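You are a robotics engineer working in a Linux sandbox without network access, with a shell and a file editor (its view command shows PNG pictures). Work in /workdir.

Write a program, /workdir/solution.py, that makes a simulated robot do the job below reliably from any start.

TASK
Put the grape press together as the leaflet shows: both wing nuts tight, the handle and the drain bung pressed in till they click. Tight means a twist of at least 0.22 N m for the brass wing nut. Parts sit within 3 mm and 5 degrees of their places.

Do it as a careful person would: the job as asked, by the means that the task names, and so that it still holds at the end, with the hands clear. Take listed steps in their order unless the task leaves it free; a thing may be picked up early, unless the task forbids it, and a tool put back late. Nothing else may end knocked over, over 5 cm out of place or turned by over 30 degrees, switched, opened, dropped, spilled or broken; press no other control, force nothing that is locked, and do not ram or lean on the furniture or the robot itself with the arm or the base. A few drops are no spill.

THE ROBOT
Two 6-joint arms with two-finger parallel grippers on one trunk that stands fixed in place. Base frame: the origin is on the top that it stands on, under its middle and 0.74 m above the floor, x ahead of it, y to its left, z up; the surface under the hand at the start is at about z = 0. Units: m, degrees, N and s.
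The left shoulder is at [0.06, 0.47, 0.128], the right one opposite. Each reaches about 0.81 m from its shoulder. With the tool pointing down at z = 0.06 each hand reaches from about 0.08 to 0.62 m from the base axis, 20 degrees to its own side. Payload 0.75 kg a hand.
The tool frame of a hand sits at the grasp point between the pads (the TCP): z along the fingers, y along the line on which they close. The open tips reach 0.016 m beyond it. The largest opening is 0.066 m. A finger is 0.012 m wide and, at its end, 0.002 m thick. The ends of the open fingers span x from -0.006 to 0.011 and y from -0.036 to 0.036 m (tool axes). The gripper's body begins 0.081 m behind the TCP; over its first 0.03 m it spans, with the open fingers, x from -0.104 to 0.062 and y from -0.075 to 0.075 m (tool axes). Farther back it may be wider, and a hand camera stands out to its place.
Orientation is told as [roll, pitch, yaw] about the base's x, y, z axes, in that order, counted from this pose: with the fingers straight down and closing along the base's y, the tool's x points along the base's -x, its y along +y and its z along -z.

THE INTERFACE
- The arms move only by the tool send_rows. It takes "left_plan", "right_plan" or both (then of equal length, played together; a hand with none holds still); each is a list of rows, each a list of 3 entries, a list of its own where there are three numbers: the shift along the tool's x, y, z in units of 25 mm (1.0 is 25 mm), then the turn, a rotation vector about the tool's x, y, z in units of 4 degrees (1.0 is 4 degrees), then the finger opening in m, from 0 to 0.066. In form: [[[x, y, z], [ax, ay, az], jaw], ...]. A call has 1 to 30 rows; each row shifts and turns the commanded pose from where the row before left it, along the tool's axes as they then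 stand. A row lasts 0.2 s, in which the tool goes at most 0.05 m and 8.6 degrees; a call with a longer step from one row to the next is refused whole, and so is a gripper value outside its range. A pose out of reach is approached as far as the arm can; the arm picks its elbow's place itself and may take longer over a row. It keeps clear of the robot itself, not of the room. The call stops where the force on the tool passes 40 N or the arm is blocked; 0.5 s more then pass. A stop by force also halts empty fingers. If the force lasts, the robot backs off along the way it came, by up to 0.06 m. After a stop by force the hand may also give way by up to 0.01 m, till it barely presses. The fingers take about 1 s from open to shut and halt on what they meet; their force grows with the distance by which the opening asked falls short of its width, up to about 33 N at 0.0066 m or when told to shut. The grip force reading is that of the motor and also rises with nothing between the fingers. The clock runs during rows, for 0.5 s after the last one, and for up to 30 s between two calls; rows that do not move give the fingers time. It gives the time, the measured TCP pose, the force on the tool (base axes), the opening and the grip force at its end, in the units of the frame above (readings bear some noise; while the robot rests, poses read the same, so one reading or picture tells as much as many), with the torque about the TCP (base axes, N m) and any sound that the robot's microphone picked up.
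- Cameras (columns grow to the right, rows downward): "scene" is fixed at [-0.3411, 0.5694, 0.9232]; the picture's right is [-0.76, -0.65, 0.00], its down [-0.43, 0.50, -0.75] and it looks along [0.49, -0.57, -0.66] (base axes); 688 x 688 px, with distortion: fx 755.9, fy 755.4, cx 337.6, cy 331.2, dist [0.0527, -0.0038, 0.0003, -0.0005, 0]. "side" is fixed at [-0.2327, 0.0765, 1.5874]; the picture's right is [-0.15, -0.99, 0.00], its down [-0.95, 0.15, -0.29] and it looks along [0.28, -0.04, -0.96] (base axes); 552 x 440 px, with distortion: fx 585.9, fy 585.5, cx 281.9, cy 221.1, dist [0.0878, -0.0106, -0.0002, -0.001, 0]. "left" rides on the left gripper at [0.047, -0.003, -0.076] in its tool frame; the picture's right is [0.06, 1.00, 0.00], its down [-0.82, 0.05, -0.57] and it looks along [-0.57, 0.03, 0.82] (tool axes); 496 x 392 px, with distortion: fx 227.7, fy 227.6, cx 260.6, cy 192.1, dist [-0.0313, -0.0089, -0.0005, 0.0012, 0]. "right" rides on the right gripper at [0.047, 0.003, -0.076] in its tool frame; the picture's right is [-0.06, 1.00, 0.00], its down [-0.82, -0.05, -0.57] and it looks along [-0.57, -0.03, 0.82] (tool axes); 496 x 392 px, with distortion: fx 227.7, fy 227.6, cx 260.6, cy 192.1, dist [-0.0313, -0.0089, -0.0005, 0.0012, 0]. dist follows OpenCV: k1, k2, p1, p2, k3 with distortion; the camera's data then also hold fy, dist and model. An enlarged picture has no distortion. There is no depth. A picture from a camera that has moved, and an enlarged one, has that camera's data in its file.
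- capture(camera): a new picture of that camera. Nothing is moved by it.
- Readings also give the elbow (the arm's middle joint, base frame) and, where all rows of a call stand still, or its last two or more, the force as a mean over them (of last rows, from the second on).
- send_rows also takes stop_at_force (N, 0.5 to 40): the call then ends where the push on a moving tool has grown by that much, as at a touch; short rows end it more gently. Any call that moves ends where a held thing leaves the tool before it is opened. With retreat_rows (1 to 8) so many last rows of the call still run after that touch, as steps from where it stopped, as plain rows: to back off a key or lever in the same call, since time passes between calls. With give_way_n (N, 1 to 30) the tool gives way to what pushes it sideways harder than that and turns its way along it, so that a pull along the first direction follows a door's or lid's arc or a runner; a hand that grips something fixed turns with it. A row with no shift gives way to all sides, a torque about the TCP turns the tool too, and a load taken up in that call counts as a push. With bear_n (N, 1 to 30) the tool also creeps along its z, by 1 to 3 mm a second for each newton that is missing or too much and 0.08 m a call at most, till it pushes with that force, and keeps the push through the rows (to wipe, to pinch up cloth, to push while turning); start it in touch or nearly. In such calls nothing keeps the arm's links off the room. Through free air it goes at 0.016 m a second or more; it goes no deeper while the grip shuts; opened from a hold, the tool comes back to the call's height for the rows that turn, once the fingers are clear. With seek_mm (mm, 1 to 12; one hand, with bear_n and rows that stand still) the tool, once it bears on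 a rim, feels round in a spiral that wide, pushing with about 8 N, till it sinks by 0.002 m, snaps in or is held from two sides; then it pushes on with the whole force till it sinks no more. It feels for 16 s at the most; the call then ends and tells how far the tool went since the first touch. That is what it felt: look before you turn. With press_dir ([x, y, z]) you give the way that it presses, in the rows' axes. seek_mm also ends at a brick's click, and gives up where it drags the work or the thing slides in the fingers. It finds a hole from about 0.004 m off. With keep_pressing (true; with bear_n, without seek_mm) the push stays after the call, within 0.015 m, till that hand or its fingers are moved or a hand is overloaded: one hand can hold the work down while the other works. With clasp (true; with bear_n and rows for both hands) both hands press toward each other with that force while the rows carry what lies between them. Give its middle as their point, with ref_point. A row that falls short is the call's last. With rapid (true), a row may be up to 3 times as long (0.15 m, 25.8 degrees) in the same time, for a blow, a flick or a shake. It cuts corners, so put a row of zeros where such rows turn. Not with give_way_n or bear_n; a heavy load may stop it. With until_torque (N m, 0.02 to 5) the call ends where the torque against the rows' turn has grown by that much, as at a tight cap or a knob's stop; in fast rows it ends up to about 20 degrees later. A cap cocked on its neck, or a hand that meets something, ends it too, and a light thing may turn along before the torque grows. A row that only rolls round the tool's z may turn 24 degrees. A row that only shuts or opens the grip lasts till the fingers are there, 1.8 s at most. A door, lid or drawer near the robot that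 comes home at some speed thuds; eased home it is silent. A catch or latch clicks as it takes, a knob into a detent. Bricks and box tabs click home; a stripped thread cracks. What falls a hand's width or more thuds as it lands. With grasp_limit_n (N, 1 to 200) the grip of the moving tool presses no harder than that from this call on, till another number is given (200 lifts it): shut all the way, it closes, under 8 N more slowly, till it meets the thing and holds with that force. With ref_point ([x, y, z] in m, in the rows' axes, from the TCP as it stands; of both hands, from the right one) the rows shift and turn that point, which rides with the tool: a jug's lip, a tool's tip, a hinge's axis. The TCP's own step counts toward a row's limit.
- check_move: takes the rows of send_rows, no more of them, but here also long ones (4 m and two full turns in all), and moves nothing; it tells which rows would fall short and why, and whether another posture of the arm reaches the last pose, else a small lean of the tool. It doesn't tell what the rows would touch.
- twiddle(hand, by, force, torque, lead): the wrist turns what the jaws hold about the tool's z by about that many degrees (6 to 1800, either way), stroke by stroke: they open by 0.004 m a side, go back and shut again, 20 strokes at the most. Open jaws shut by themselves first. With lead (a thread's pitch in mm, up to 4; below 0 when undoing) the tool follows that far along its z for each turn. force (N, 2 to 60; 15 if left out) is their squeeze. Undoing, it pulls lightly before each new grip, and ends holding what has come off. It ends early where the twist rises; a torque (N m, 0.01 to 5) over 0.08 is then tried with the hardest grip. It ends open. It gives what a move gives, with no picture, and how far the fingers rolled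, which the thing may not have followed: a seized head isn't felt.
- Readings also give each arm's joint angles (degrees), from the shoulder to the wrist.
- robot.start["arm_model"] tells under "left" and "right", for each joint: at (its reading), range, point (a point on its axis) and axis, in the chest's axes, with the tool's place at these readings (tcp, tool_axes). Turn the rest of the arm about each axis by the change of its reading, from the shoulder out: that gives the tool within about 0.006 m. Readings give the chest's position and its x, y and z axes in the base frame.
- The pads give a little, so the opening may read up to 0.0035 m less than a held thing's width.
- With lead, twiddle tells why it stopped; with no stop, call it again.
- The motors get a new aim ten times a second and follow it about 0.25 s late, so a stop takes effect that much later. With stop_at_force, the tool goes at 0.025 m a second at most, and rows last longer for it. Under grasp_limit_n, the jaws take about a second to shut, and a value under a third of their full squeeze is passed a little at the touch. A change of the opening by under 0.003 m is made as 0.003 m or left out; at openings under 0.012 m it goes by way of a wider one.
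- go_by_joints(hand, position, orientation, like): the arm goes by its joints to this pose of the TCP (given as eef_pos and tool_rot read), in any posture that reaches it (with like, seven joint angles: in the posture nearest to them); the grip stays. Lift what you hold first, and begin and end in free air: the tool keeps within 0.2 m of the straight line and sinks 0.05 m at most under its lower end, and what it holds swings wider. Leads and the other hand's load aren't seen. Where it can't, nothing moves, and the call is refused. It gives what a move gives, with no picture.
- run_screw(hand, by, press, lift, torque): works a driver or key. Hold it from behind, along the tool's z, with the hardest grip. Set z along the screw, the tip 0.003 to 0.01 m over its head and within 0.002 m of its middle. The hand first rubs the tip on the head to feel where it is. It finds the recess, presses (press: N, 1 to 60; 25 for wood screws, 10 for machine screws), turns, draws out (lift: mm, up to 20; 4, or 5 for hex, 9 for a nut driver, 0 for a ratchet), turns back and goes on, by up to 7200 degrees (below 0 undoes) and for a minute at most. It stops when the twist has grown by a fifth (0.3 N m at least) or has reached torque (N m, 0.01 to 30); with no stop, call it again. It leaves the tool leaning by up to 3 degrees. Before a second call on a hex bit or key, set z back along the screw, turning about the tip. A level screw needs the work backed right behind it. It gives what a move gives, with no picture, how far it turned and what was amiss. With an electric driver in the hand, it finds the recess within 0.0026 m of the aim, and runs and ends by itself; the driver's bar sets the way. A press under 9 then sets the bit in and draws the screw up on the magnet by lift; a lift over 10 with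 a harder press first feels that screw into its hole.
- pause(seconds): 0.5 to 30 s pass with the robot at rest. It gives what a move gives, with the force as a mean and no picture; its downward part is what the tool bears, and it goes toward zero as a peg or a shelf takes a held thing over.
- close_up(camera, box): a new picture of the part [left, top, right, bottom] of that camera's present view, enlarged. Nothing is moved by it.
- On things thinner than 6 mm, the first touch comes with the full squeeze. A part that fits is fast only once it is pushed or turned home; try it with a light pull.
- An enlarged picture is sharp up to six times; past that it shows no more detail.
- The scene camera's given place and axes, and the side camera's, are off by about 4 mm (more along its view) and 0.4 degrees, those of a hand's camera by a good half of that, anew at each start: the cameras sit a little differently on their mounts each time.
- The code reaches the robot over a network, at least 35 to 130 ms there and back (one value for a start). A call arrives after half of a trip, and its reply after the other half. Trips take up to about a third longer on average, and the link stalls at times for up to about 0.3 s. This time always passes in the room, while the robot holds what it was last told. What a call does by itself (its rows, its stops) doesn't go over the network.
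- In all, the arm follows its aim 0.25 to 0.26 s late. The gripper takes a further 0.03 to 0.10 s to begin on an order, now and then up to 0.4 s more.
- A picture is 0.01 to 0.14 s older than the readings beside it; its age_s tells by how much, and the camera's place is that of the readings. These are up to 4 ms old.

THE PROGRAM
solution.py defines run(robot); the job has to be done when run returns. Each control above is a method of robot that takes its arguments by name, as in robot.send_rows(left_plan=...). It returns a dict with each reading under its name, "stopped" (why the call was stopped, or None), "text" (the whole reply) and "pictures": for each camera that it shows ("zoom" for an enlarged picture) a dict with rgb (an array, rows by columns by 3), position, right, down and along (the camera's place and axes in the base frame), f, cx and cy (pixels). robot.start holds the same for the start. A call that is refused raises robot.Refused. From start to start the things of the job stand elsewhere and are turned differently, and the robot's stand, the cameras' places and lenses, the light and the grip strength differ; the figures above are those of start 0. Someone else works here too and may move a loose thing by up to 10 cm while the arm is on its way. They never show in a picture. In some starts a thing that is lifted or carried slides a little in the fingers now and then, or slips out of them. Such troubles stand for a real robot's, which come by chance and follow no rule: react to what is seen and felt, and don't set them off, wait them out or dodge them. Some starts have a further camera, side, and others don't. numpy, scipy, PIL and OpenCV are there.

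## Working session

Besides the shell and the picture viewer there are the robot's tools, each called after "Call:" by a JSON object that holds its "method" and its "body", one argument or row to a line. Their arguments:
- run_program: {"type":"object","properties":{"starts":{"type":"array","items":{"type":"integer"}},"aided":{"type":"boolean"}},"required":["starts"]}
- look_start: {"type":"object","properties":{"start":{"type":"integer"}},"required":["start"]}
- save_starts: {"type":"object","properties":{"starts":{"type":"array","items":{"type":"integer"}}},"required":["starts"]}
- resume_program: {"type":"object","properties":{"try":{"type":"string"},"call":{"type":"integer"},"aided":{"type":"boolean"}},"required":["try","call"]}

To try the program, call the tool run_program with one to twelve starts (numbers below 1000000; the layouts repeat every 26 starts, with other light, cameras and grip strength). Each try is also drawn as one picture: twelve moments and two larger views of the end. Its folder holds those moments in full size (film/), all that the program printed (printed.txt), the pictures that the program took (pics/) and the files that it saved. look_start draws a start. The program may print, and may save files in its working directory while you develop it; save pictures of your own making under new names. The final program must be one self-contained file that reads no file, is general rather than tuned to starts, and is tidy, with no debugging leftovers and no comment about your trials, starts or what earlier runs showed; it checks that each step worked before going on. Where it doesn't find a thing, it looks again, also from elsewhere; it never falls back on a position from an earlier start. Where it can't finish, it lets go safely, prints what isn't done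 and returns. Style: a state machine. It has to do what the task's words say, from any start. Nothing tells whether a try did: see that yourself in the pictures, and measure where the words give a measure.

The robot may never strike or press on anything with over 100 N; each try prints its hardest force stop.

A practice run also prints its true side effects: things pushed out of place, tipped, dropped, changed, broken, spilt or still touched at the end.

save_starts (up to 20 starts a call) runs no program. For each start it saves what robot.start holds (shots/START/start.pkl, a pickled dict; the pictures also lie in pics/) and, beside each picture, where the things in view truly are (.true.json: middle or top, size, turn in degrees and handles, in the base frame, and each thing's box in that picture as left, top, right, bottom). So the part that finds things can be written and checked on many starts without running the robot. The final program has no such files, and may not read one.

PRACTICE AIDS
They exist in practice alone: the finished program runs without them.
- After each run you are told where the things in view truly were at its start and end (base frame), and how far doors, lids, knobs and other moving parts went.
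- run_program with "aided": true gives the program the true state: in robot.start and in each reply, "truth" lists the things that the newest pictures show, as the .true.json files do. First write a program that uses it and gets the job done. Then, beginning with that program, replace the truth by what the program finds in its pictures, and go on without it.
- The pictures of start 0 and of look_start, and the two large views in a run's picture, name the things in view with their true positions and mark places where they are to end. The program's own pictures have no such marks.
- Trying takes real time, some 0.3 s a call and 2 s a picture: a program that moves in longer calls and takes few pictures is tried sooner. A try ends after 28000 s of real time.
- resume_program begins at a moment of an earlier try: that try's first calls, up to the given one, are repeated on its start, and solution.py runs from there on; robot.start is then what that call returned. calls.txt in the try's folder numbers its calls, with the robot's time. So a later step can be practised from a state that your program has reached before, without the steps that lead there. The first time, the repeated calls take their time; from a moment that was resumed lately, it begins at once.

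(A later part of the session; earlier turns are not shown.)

```bash
cd /workdir && ls && wc -l src/* && cat build.py && cat hooks.py
```

```text
__pycache__
build.py
core.py
dev.py
dims.py
ed.py
hooks.py
kin0.py
mv.py
pics
py
runs
shots
solution.py
src
start0
tmp
tools_m.py
x_1.py
x_2.py
x_3.py
x_4.py
x_5.py
x_6.py
x_steps.py
x_survey.py
  115 src/a_geom.py
  145 src/b_mesh.py
  196 src/c_parts.py
  329 src/d_vision.py
  273 src/e_arm.py
  123 src/f_space.py
  184 src/g_find.py
  133 src/h_cell.py
  134 src/i_plan.py
  157 src/j_hands.py
  117 src/k_job.py
 1906 total
import glob,sys,re
def text(): return ''.join(open(f).read() for f in sorted(glob.glob('/workdir/src/*.py')))
if __name__=='__main__':
    t=text(); hooks=open('/workdir/hooks.py').read()
    open('/workdir/core.py','w').write(t+hooks)
    if len(sys.argv)>1:
        if sys.argv[1]=='final': out=''.join(l for l in t.splitlines(True) if not l.rstrip().endswith('#D'))
        else: out=t+hooks+open(sys.argv[1]).read()
        open('/workdir/solution.py','w').write(out)

# ---- dev hooks
import pickle,time,sys,types,io,os,traceback,glob
np.set_printoptions(precision=2,suppress=True,linewidth=220)
class DEV: f=None; calls=0; t=0; n=0; pics=True; first=0
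def f6(v): return '[%s|%s]'%(' '.join('%.1f'%x for x in v[:3]*1e3),' '.join('%.1f'%x for x in v[3:]/DEG))
def LOG(*a):
    if DEV.f: print('%d %.0f'%(DEV.calls,DEV.t),*[('%.2f'%x if isinstance(x,float) else x) for x in a],file=DEV.f,flush=True)
def raw(p): return dict(rgb=p.rgb,f=p.f[0],fy=p.f[1],cx=p.centre[0],cy=p.centre[1],camera=p.camera,hand=p.arm.hand if p.arm else None,reading=p.reading,width=p.width,white=p.white,**({} if p.dist is None else dict(dist=p.dist)))
def SHOW(tag,view,*placed):
    if not (DEV.f and DEV.pics): return
    pic=view.picture; im=(255*(pic.rgb/255.)**.7).astype(np.uint8).copy()
    for (m,T),col in zip(placed,[(0,255,255),(0,255,0),(255,0,255)]*9):
        o=view.outline(m,T,spacing=4.)
        for u in np.round(view.pixels(T,o.points)).astype(int): cv2.circle(im,(int(u[0]),int(u[1])),0,col,-1)
    os.makedirs('v',exist_ok=True); name='v/%04d_%s'%(DEV.calls,tag.replace(' ','_'))
    cv2.imwrite(name+'.jpg',im[...,::-1],[cv2.IMWRITE_JPEG_QUALITY,92])
    np.savez(name+'.npz',cam=inverse(view.to_camera),Ts=[T for m,T in placed],f=pic.f,c=pic.centre,dist=[] if pic.dist is None else pic.dist,white=pic.white,width=pic.width or 0,
             tool=pic.arm.forward(pic.reading+pic.arm.offsets) if pic.arm else np.eye(4),jpg=cv2.imencode('.jpg',pic.rgb,[cv2.IMWRITE_JPEG_QUALITY,97,cv2.IMWRITE_JPEG_SAMPLING_FACTOR,cv2.IMWRITE_JPEG_SAMPLING_FACTOR_444])[1])
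class Proxy:
    def __init__(self,r): self.r=r; self.start=r.start; self.Refused=r.Refused
    def __getattr__(self,n):
        f=getattr(self.r,n)
        def g(**k):
            DEV.calls+=1; out=f(**k); DEV.t=out.get('t',DEV.t)
            txt=out.get('text','')
            snd=[l for l in txt.split('\n') if 'sound' in l.lower() or 'microphone' in l.lower() or 'heard' in l.lower()]
            if out.get('stopped') or snd or n in('twiddle',): LOG('!!',n,out.get('stopped'),snd, txt[:400].replace('\n',' / ') if n=='twiddle' else '')
            return out
        return g
def _kinds(): return {n:v for n,v in globals().items() if isinstance(v,Kind)}
def SAVE(obj,tag):
    if not DEV.f: return
    K={id(v):('k',n) for n,v in _kinds().items()}
    for n,v in _kinds().items():
        K[id(v.mesh)]=('m',n)
        for i,g in enumerate(v.grips): K[id(g)]=('g',n,i)
    for i,v in enumerate(SEATS): K[id(v)]=('s',i)
    class P(pickle.Pickler):
        def persistent_id(s,o):
            if isinstance(o,Proxy): return ('r',0)
            if isinstance(o,type) and globals().get(o.__name__) is o and o.__module__==Kind.__module__: return ('c',o.__name__)
            return K.get(id(o))
    os.makedirs('s',exist_ok=True)
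    P(open('s/%04d_%s.pkl'%(DEV.calls,tag.replace(' ','_')),'wb')).dump(obj)
def RESTORE(path,robot):
    class U(pickle.Unpickler):
        def persistent_load(s,p): return robot if p[0]=='r' else SEATS[p[1]] if p[0]=='s' else globals()[p[1]].grips[p[2]] if p[0]=='g' else globals()[p[1]].mesh if p[0]=='m' else globals()[p[1]]
    DEV.calls=int(os.path.basename(path)[:4])
    return U(open(path,'rb')).load()
def begin(robot):
    DEV.f=open('log.txt','w'); cv2.setNumThreads(1); return Proxy(robot)
```

```bash
cd /workdir && cat src/a_geom.py src/b_mesh.py src/c_parts.py
```

```text
"""Assembles the grape press with both arms.

The program is a state machine.  Every part is found by fitting a small mesh
model to the pictures.  The hand cameras' views of the bolted base calibrate
each arm, and a friction model of the joints lets it stop where it is wanted.
"""
import itertools
import math

import cv2
import numpy as np
from scipy.ndimage import distance_transform_edt
from scipy.optimize import linear_sum_assignment
from scipy.spatial import ConvexHull
from scipy.spatial.transform import Rotation

MM = 1e-3
DEG = math.pi / 180
UP = np.array([0.0, 0.0, 1.0])
HANDS = ("left", "right")


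# ---------------------------------------------------------------- poses

def rot_x(a):
    c, s = math.cos(a), math.sin(a)
    return np.array([[1, 0, 0], [0, c, -s], [0, s, c]])


def rot_y(a):
    c, s = math.cos(a), math.sin(a)
    return np.array([[c, 0, s], [0, 1, 0], [-s, 0, c]])


def rot_z(a):
    c, s = math.cos(a), math.sin(a)
    return np.array([[c, -s, 0], [s, c, 0], [0, 0, 1]])


def turn(w):
    """Rotation matrix of a rotation vector."""
    x, y, z = w
    a = math.sqrt(x * x + y * y + z * z)
    K = np.array([[0, -z, y], [z, 0, -x], [-y, x, 0]])
    if a < 1e-9:
        return np.eye(3) + K
    return np.eye(3) + math.sin(a) / a * K + (1 - math.cos(a)) / (a * a) * K @ K


def turn_vector(R):
    return Rotation.from_matrix(R).as_rotvec()


def pose(p=(0, 0, 0), R=None):
    T = np.eye(4)
    T[:3, 3] = p
    if R is not None:
        T[:3, :3] = R
    return T


def flat_pose(x, y, yaw=0.0, z=0.0):
    return pose((x, y, z), rot_z(yaw))


def inverse(T):
    return pose(-T[:3, :3].T @ T[:3, 3], T[:3, :3].T)


def place(T, points):
    return np.asarray(points, float) @ T[:3, :3].T + T[:3, 3]


def nudged(T, v):
    """T shifted by v[:3] and turned about its own origin by v[3:], in the outer axes."""
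    return pose(T[:3, 3] + v[:3], turn(v[3:6]) @ T[:3, :3])


def offset(A, B):
    """The nudge that takes pose A to pose B."""
    return np.r_[B[:3, 3] - A[:3, 3], turn_vector(B[:3, :3] @ A[:3, :3].T)]


def shifted(T, d):
    return pose(T[:3, 3] + d, T[:3, :3])


def raised(T, dz):
    return shifted(T, UP * dz)


def spun(T, point, angle):
    """T turned about the upright line through a point."""
    return pose(point, rot_z(angle)) @ pose(-point) @ T


def yaw_of(T):
    return math.atan2(T[1, 0], T[0, 0])


def tilt_of(T):
    return math.acos(min(1.0, max(-1.0, T[2, 2])))


def wrap(a, period=2 * math.pi):
    return (a + period / 2) % period - period / 2


def norm(v):
    return float(np.linalg.norm(v))


def unit(v):
    return np.asarray(v, float) / max(norm(v), 1e-12)


# ---------------------------------------------------------------- meshes and solids

RED, OAK, BLACK, TIN, BRASS, PAPER, STEEL = range(7)


class Mesh:
    """Triangles with their materials, and the edges that may show in a picture.

    An edge holds its two corners and the normals of the faces beside it.  The
    rim of a hole is an edge on a face, with the dark side to its left.
    """

    def __init__(self, corners, faces, material, edges=None, normals=None, rim=None, edge_material=None):
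        self.corners = np.asarray(corners, float)
        self.faces = np.asarray(faces, int).reshape(-1, 3)
        self.material = np.broadcast_to(material, len(self.faces))
        if edges is None:
            edges, normals = self._find_edges()
            rim = np.zeros(len(edges), bool)
            edge_material = np.full(len(edges), material)
        self.edges, self.normals, self.rim, self.edge_material = edges, normals, rim, edge_material

    def _find_edges(self):
        a, b, c = (self.corners[self.faces[:, k]] for k in range(3))
        n = np.cross(b - a, c - a)
        n /= np.maximum(np.linalg.norm(n, axis=1, keepdims=True), 1e-18)
        left = {(f[k], f[(k + 1) % 3]): i for i, f in enumerate(self.faces.tolist()) for k in range(3)}
        found = [(u, v, i, left[v, u]) for (u, v), i in left.items()
                 if u < v and (v, u) in left and n[i] @ n[left[v, u]] < 0.99999]
        found = np.array(found)
        return found[:, :2], n[found[:, 2:]]

    def moved(self, p=(0, 0, 0), R=np.eye(3)):
        return Mesh(self.corners @ R.T + p, self.faces, self.material, self.edges,
                    self.normals @ R.T, self.rim, self.edge_material)


def joined(*meshes):
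    first = np.cumsum([0] + [len(m.corners) for m in meshes])
    return Mesh(np.vstack([m.corners for m in meshes]),
                np.vstack([m.faces + k for m, k in zip(meshes, first)]),
                np.concatenate([m.material for m in meshes]),
                np.vstack([m.edges + k for m, k in zip(meshes, first)]),
                np.vstack([m.normals for m in meshes]),
                np.concatenate([m.rim for m in meshes]),
                np.concatenate([m.edge_material for m in meshes]))


def hull(points, material):
    points = np.asarray(points, float)
    h = ConvexHull(points)
    faces = h.simplices.copy()
    a, b, c = (points[faces[:, k]] for k in range(3))
    inward = np.einsum("ij,ij->i", np.cross(b - a, c - a), h.equations[:, :3]) < 0
    faces[inward] = faces[inward][:, ::-1]
    return Mesh(points, faces, material)


def loft(rings, material, closed=False):
    """A skin over equally long rings of points, each running anticlockwise."""
    n, count = len(rings[0]), len(rings)
    faces = []
    for r in range(count if closed else count - 1):
        lo, hi = r * n, (r + 1) % count * n
        for k in range(n):
            j = (k + 1) % n
            faces += [(lo + k, lo + j, hi + j), (lo + k, hi + j, hi + k)]
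    if not closed:
        top = (count - 1) * n
        for k in range(1, n - 1):
            faces += [(0, k + 1, k), (top, top + k, top + k + 1)]
    return Mesh(np.vstack(rings), faces, material)


def circle(r, z, n=24, phase=0.0):
    a = phase + np.arange(n) * 2 * math.pi / n
    return np.stack([r * np.cos(a), r * np.sin(a), np.full(n, z)], 1)


def oblong(x, y, z, bevel=0.0):
    """An x by y rectangle at height z, its corners cut by the bevel."""
    x, y = x / 2, y / 2
    if not bevel:
        return np.array([(x, -y, z), (x, y, z), (-x, y, z), (-x, -y, z)])
    u, v = x - bevel, y - bevel
    return np.array([(x, -v, z), (x, v, z), (u, y, z), (-u, y, z), (-x, v, z), (-x, -v, z), (-u, -y, z), (u, -y, z)])


def lathe(profile, material, n=24, closed=False, phase=0.0):
    return loft([circle(r, z, n, phase) for r, z in profile], material, closed)


def block(x, y, z0, z1, material, bevel=0.0):
    if not bevel:
        return loft([oblong(x, y, z0), oblong(x, y, z1)], material)
    b, small = bevel, (x - 2 * bevel, y - 2 * bevel)
    return loft([oblong(*small, z0, b / 20), oblong(x, y, z0 + b, b), oblong(x, y, z1 - b, b),
                 oblong(*small, z1, b / 20)], material)


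def hole(ring, material):
    """The rim of a hole in a face that looks along +z."""
    n = len(ring)
    edges = np.stack([np.arange(n), (np.arange(n) + 1) % n], 1)
    return Mesh(ring, [], material, edges, np.tile(UP, (n, 2, 1)), np.ones(n, bool), np.full(n, material))


def in_mm(*meshes):
    m = joined(*meshes)
    m.corners = m.corners * MM
    return m



class Solid:
    """A box, or a tube about its z axis, in some frame."""

    def __init__(self, T, half, bore=None):
        self.T, self.half, self.bore = T, np.asarray(half, float), bore
        reach = np.abs(T[:3, :3]) @ self.half
        self.low, self.high = T[:3, 3] - reach, T[:3, 3] + reach

    def moved(self, T):
        return Solid(T @ self.T, self.half, self.bore)

    def distance(self, points):
        local = (points - self.T[:3, 3]) @ self.T[:3, :3]
        if self.bore is None:
            d = np.abs(local) - self.half
        else:
            r = np.hypot(local[:, 0], local[:, 1])
            d = np.stack([np.maximum(r - self.half[0], self.bore - r if self.bore else -1.0),
                          np.abs(local[:, 2]) - self.half[2]], 1)
        return np.linalg.norm(np.maximum(d, 0), axis=1) + np.minimum(d.max(1), 0)


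def box(x, y, z0, z1, at=(0, 0)):
    """A box from sizes in mm."""
    return Solid(pose(np.r_[at, (z0 + z1) / 2] * MM), np.array([x, y, z1 - z0]) * MM / 2)


def tube(radius, z0, z1, bore=0.0, at=(0, 0)):
    """A cylinder or tube from sizes in mm."""
    return Solid(pose(np.r_[at, (z0 + z1) / 2] * MM), np.array([radius, radius, (z1 - z0) / 2]) * MM, bore * MM)


# ---------------------------------------------------------------- the parts (sizes in mm)

POST_Y, SLOT_RADIUS, DECK_Z = 94.0, 58.0, 31.0
SLEEVE_Z, SHOULDER_Z, STUD_Z = 62.8, 160.0, 189.0
DRAIN_X, SPOUT_Z = -106.0, 22.5
SLOT_ANGLES = [(15 + 30 * k) * DEG for k in range(12)]
STAVE_LENGTH, SLOT_FLOOR_Z, RACK_FLOOR_Z = 115.0, 12.8, 8.0
BAR_Z, SQUARE_Z = 39.0, 87.0
POCKETS = [(x, y) for x in (-46, 0, 46) for y in (-26, 26)]
PINCH = np.array([3.0, 0, 10.0])
X, Y, Z = np.eye(3)


class Grip:
    """The tool's pose in a part's frame, with the part's width there and the opening that clears it."""

    def __init__(self, point, closing, along, tilt, width, opening, cost=0.0, shallower=0.0):
        axes = np.stack([np.cross(closing, along), closing, along], 1) @ rot_y(-tilt * DEG)
        self.T = pose(np.asarray(point) * MM, axes) @ pose(-(PINCH + Z * shallower) * MM)
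        self.width, self.opening, self.cost = width * MM, opening * MM, cost
        self.release = min(self.opening, self.width + 9 * MM)


class Kind:
    """A sort of thing: its looks, its bulk, the poses it rests in and the ways to hold it.

    `turns` tells how often it looks the same in one turn about its z axis; 0 stands for round.
    """

    def __init__(self, name, pieces, solids, turns, rests=(np.eye(4),), mass=0.0, centre_z=0.0, grips=()):
        self.name, self.mesh, self.solids, self.turns, self.rests = name, in_mm(*pieces), solids, turns, rests
        self.mass, self.centre, self.grips = mass, Z * centre_z * MM, grips
        a, b = (self.mesh.corners[self.mesh.edges[:, k]] for k in (0, 1))
        points = np.vstack([np.linspace(u, v, 2 + int(norm(v - u) / 0.007)) for u, v in zip(a, b)])
        points = points[np.argsort(-np.linalg.norm(points - self.centre, axis=1))]
        points = points[np.unique(np.round(points / 0.007), axis=0, return_index=True)[1]]
        self.balls = np.column_stack([points, np.zeros(len(points))])
        self.radius = float(np.linalg.norm(points - self.centre, axis=1).max())

    def alike(self, T):
        """The poses that cannot be told from T."""
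        count = self.turns or 24
        if not self.turns and abs(T[2, 2]) < 0.7:
            T = T @ flat_pose(0, 0, math.atan2(T[2, 1], T[2, 0]))
        return [T @ flat_pose(0, 0, 2 * math.pi * k / count) for k in range(count)]


def around(count):
    return [rot_z(2 * math.pi * k / count) @ X for k in range(count)]


def base_kind():
    pieces = [lathe([(81.5, 0), (81.5, 21), (79.5, 21), (79.5, 8), (60, 8), (60, 0)], RED, 48, closed=True),
              lathe([(72.8, 5), (72.8, DECK_Z)], RED, 12),
              block(43, 32, 0, SPOUT_Z, RED).moved((-100.5, 0, 0)),
              hole(circle(5.1, SPOUT_Z, 16) + (DRAIN_X, 0, 0), RED)]
    slot = hole(oblong(12.1, 23.2, DECK_Z) + (SLOT_RADIUS, 0, 0), RED)
    pieces += [slot.moved(R=rot_z(a)) for a in SLOT_ANGLES]
    solids = [tube(81.5, 0, 21), tube(72, 0, DECK_Z), box(43, 32, 0, SPOUT_Z, (-100.5, 0)), box(37, 261, 0, 12)]
    for side in (1, -1):
        post = joined(lathe([(9.7, 5), (9.7, SLEEVE_Z)], RED, 16), lathe([(6, 58), (6, SHOULDER_Z)], STEEL, 16),
                      lathe([(4, 155), (4, STUD_Z - 1), (3, STUD_Z)], STEEL, 16))
        pieces += [post.moved((0, side * POST_Y, 0)), block(37, 60.6, 0, 12, RED).moved((0, side * 100.3, 0))]
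        solids += [tube(r, 0, z, at=(0, side * POST_Y)) for r, z in ((9.7, SLEEVE_Z), (6, SHOULDER_Z), (4, STUD_Z))]
    return Kind("base", pieces, solids, 1)


def stave_kind():
    grips = [Grip((0, 0, STAVE_LENGTH - 8), closing, -Z, tilt, width, width + 14, cost + abs(tilt - 8) / 40)
             for closing, width, cost in ((X, 12, 0), (Y, 23, 0.4)) for tilt in (-8, 0, 8, 16, 24, 32)]
    rings = [oblong(9.2, 20.2, 0, 0.05), oblong(12, 23, 2.2, 1.4), oblong(12, 23, STAVE_LENGTH - 1.4, 1.4),
             oblong(9.2, 20.2, STAVE_LENGTH, 0.05)]
    return Kind("stave", [loft(rings, OAK)], [box(12, 23, 0, STAVE_LENGTH)], 2,
                mass=0.025, centre_z=STAVE_LENGTH / 2, grips=grips)


def rack_kind(full):
    pieces = [block(136, 97, 0, RACK_FLOOR_Z, OAK)] + [block(29.7, 36.8, 4, 28, OAK).moved((*at, 0)) for at in POCKETS]
    if full:
        pieces += [block(12, 23, RACK_FLOOR_Z, RACK_FLOOR_Z + STAVE_LENGTH, OAK, 1.5).moved((*at, 0)) for at in POCKETS]
    return Kind("rack", pieces, [box(136, 97, 0, RACK_FLOOR_Z), box(122, 89, 0, 28)], 2, centre_z=40 if full else 14)


def hoop_kind():
    pieces = [lathe([(69.5, 0), (69.5, 16), (66, 16), (66, 0)], BLACK, 48, closed=True)]
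    for side in (1, -1):
        pieces += [block(40, 26, 0, 16, BLACK).moved((side * 88, 0, 0)), hole(circle(6.7, 16, 16) + (side * POST_Y, 0, 0), BLACK)]
    grips = [Grip((83, 0, 10), -Y, -Z, tilt, 26, 42, abs(tilt - 40) / 40) for tilt in (32, 40, 48)]
    grips += [Grip(67.7 * out + Z * 12, side * out, -Z, tilt, 3.7, 22, 0.5 + abs(tilt) / 40)
              for out in around(8)[1:4] for side in (1, -1) for tilt in (0, 20)]
    return Kind("eared hoop", pieces, [tube(69.5, 0, 16, 66), box(40, 26, 0, 16, (88, 0)), box(40, 26, 0, 16, (-88, 0))],
                2, mass=0.15, centre_z=8, grips=grips)


def top_kind():
    pieces = [lathe([(69.5, 0), (69.5, 19), (54.6, 19), (54.6, 16), (66, 16), (66, 0)], TIN, 48, closed=True)]
    grips = [Grip((62, 0, 18), closing, -Z, tilt, 15, 31, abs(tilt - 10) / 40) for closing in (X, -X) for tilt in (0, 12, 24)]
    return Kind("top hoop", pieces, [tube(69.5, 0, 19, 66), tube(69.5, 16, 19, 54.6)], 0, mass=0.12, centre_z=12, grips=grips)


def follower_kind():
    pieces = [lathe([(47.5, 0), (50.5, 3), (50.5, 14)], OAK, 48), lathe([(15, 5), (15, 83.6)], OAK),
              lathe([(11, 80), (11, 84)], STEEL)]
    grips = [Grip((0, 0, 73), Y, -Z, tilt, 30, 46, abs(tilt - 8) / 40) for tilt in (-10, 0, 10, 20, 30, 40)]
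    return Kind("follower", pieces, [tube(50.5, 0, 14), tube(15, 0, 84)], 0, mass=0.12, centre_z=25, grips=grips)


def beam_kind():
    pieces = [block(220, 26, BAR_Z, BAR_Z + 16, RED), lathe([(17, 35), (17, 59), (14.5, 62)], RED),
              lathe([(7.5, 0), (7.5, 72)], STEEL, 16), block(10, 10, 60, SQUARE_Z, STEEL)]
    pieces += [hole(circle(4.4, BAR_Z + 16, 16) + (side * POST_Y, 0, 0), RED) for side in (1, -1)]
    grips = [Grip((0, 0, 50), Y, -Z, tilt, 34, 52, abs(tilt - 10) / 40) for tilt in (-10, 0, 10, 20, 30, 40)]
    return Kind("beam", pieces, [box(220, 26, BAR_Z, BAR_Z + 16), tube(17, 35, 62), tube(8, 0, SQUARE_Z)], 2,
                (np.eye(4), pose(Z * 12 * MM)), mass=0.3, centre_z=46, grips=grips)


def nut_kind():
    wing = [(8.5, 1), (16, 4.1), (20.3, 13), (19.4, 21.1), (12.9, 22.1), (8.5, 10.9)]
    wing = loft([np.array([(x, y, z) for x, z in wing]) for y in (2.2, -2.2)], BRASS)
    pieces = [lathe([(9.3, 0), (9.3, 11)], BRASS), hole(circle(4.2, 11, 12), BRASS), wing, wing.moved(R=rot_z(math.pi))]
    grips = [Grip((0, 0, 15), X, -Z, tilt, 40.4, 56, abs(tilt) / 30) for tilt in (0, 15, 30)]
    return Kind("wing nut", pieces, [tube(9.3, 0, 11), box(40.4, 4.4, 3, 22)], 2, mass=0.03, centre_z=9, grips=grips)


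def handle_kind():
    barrel = lathe([(5, 8), (8.1, 21.3), (9, 46), (7, 54.3)], OAK, 16)
    pieces = [block(23.4, 24, 15.4, 30.2, BLACK, 1), block(24, 24, 0, 15.8, BLACK),
              hole(oblong(10.5, 10.5, 0), BLACK).moved(R=rot_x(math.pi))]
    pieces += [barrel.moved((0, 0, 20.4), rot_y(side * 90 * DEG)) for side in (1, -1)]
    grips = [Grip((side * 30, 0, 20.4), rot_x(roll * DEG) @ Z * side, rot_x(roll * DEG) @ -Y, tilt, 16.8, 29,
                  abs(tilt) / 60 + abs(roll) / 60) for side in (1, -1) for roll in (0, 12, 24) for tilt in (-30, -15, 0, 15, 30, 45)]
    return Kind("handle", pieces, [box(24, 24, 0, 30), box(108, 16, 12.4, 28.4)], 2,
                (pose((0, 18 * MM, 12 * MM), rot_x(90 * DEG)),), mass=0.08, centre_z=18, grips=grips)


def bung_kind():
    pieces = [lathe([(9, 12), (9, 30), (7, 32)], OAK), lathe([(4, 0), (5, 2.2), (5, 14)], OAK, 16)]
    grips = [Grip((0, 0, 25), Y, -Z, tilt, 18, 34, abs(tilt - 45) / 40, 3.5) for tilt in (-55, -45, 35, 45, 55, 62)]
    return Kind("bung", pieces, [tube(9, 12, 32), tube(5, 0, 12)], 0,
                (pose((-20 * MM, 0, 9 * MM), rot_y(90 * DEG)),), mass=0.005, centre_z=20, grips=grips)


def cradle_kind():
    pieces = [block(164, 52, 0, 6, OAK)]
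    for x in (66, -66):
        pieces += [block(20, 44, 3, 48, OAK).moved((x, 0, 0))] + [block(20, 8, 45, 54, OAK).moved((x, y, 0)) for y in (18, -18)]
    return Kind("cradle", pieces, [box(164, 52, 0, 6), box(20, 44, 0, 54, (66, 0)), box(20, 44, 0, 54, (-66, 0))], 2, centre_z=20)


def leaflet_kind():
    slope = pose(R=rot_y(28 * DEG))
    return Kind("leaflet", [block(2, 421, 0, 292, PAPER).moved(R=slope[:3, :3])],
                [box(40, 431, 0, 297, (15, 0)).moved(slope), box(160, 431, 0, 30, (80, 0))], 1, centre_z=100)


BASE, STAVE, RACK, FULL_RACK, HOOP, TOP = base_kind(), stave_kind(), rack_kind(False), rack_kind(True), hoop_kind(), top_kind()
FOLLOWER, BEAM, NUT, HANDLE, BUNG, CRADLE = follower_kind(), beam_kind(), nut_kind(), handle_kind(), bung_kind(), cradle_kind()
LEAFLET = leaflet_kind()
BLOCK = Kind("block", [block(40, 40, 0, 20, OAK), hole(circle(5.3, 20, 16), OAK)], [box(40, 40, 0, 20)], 4, centre_z=10)


class Seat:
    """A place in the press: the part's pose in the base's frame, and the heights over it at which the part may catch."""

    def __init__(self, name, kind, x, y, z, yaw, gates):
        self.name, self.kind, self.T = name, kind, flat_pose(x * MM, y * MM, yaw, z * MM)
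        self.gates = [(gate - z) * MM for gate in gates]
        self.lift = self.gates[0] + 8 * MM


STAVE_TOP_Z, BEAM_Z = SLOT_FLOOR_Z + STAVE_LENGTH, SHOULDER_Z - BAR_Z
SLOTS = [Seat(f"stave {k + 1}", STAVE, SLOT_RADIUS * math.cos(a), SLOT_RADIUS * math.sin(a), SLOT_FLOOR_Z, a, [DECK_Z])
         for k, a in enumerate(np.take(SLOT_ANGLES, [2, 3, 8, 9, 1, 4, 7, 10, 0, 5, 6, 11]))]
HOOP_SEAT = Seat("eared hoop", HOOP, 0, 0, SLEEVE_Z, 90 * DEG, [STUD_Z, SHOULDER_Z, STAVE_TOP_Z])
TOP_SEAT = Seat("top hoop", TOP, 0, 0, STAVE_TOP_Z - 16, 0, [STAVE_TOP_Z])
FOLLOWER_SEAT = Seat("follower", FOLLOWER, 0, 0, DECK_Z, 0, [STAVE_TOP_Z + 3])
BEAM_SEAT = Seat("beam", BEAM, 0, 0, BEAM_Z, 90 * DEG, [STUD_Z - BAR_Z])
NUT_SEATS = [Seat(f"{hand} wing nut", NUT, 0, side * POST_Y, SHOULDER_Z + 16, 0, [STUD_Z]) for hand, side in zip(HANDS, (1, -1))]
HANDLE_SEAT = Seat("handle", HANDLE, 0, 0, BEAM_Z + SQUARE_Z - 15, 90 * DEG, [BEAM_Z + SQUARE_Z])
BUNG_SEAT = Seat("bung", BUNG, DRAIN_X, 0, SPOUT_Z - 12, 0, [SPOUT_Z])


class Thing:
    """One thing on the bench, in a hand or in the press."""

    def __init__(self, kind, T):
        self.kind, self.T, self.seat = kind, T, None

    @property
    def centre(self):
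        return place(self.T, self.kind.centre)

    def solids(self, T=None):
        return [solid.moved(self.T if T is None else T) for solid in self.kind.solids]
```

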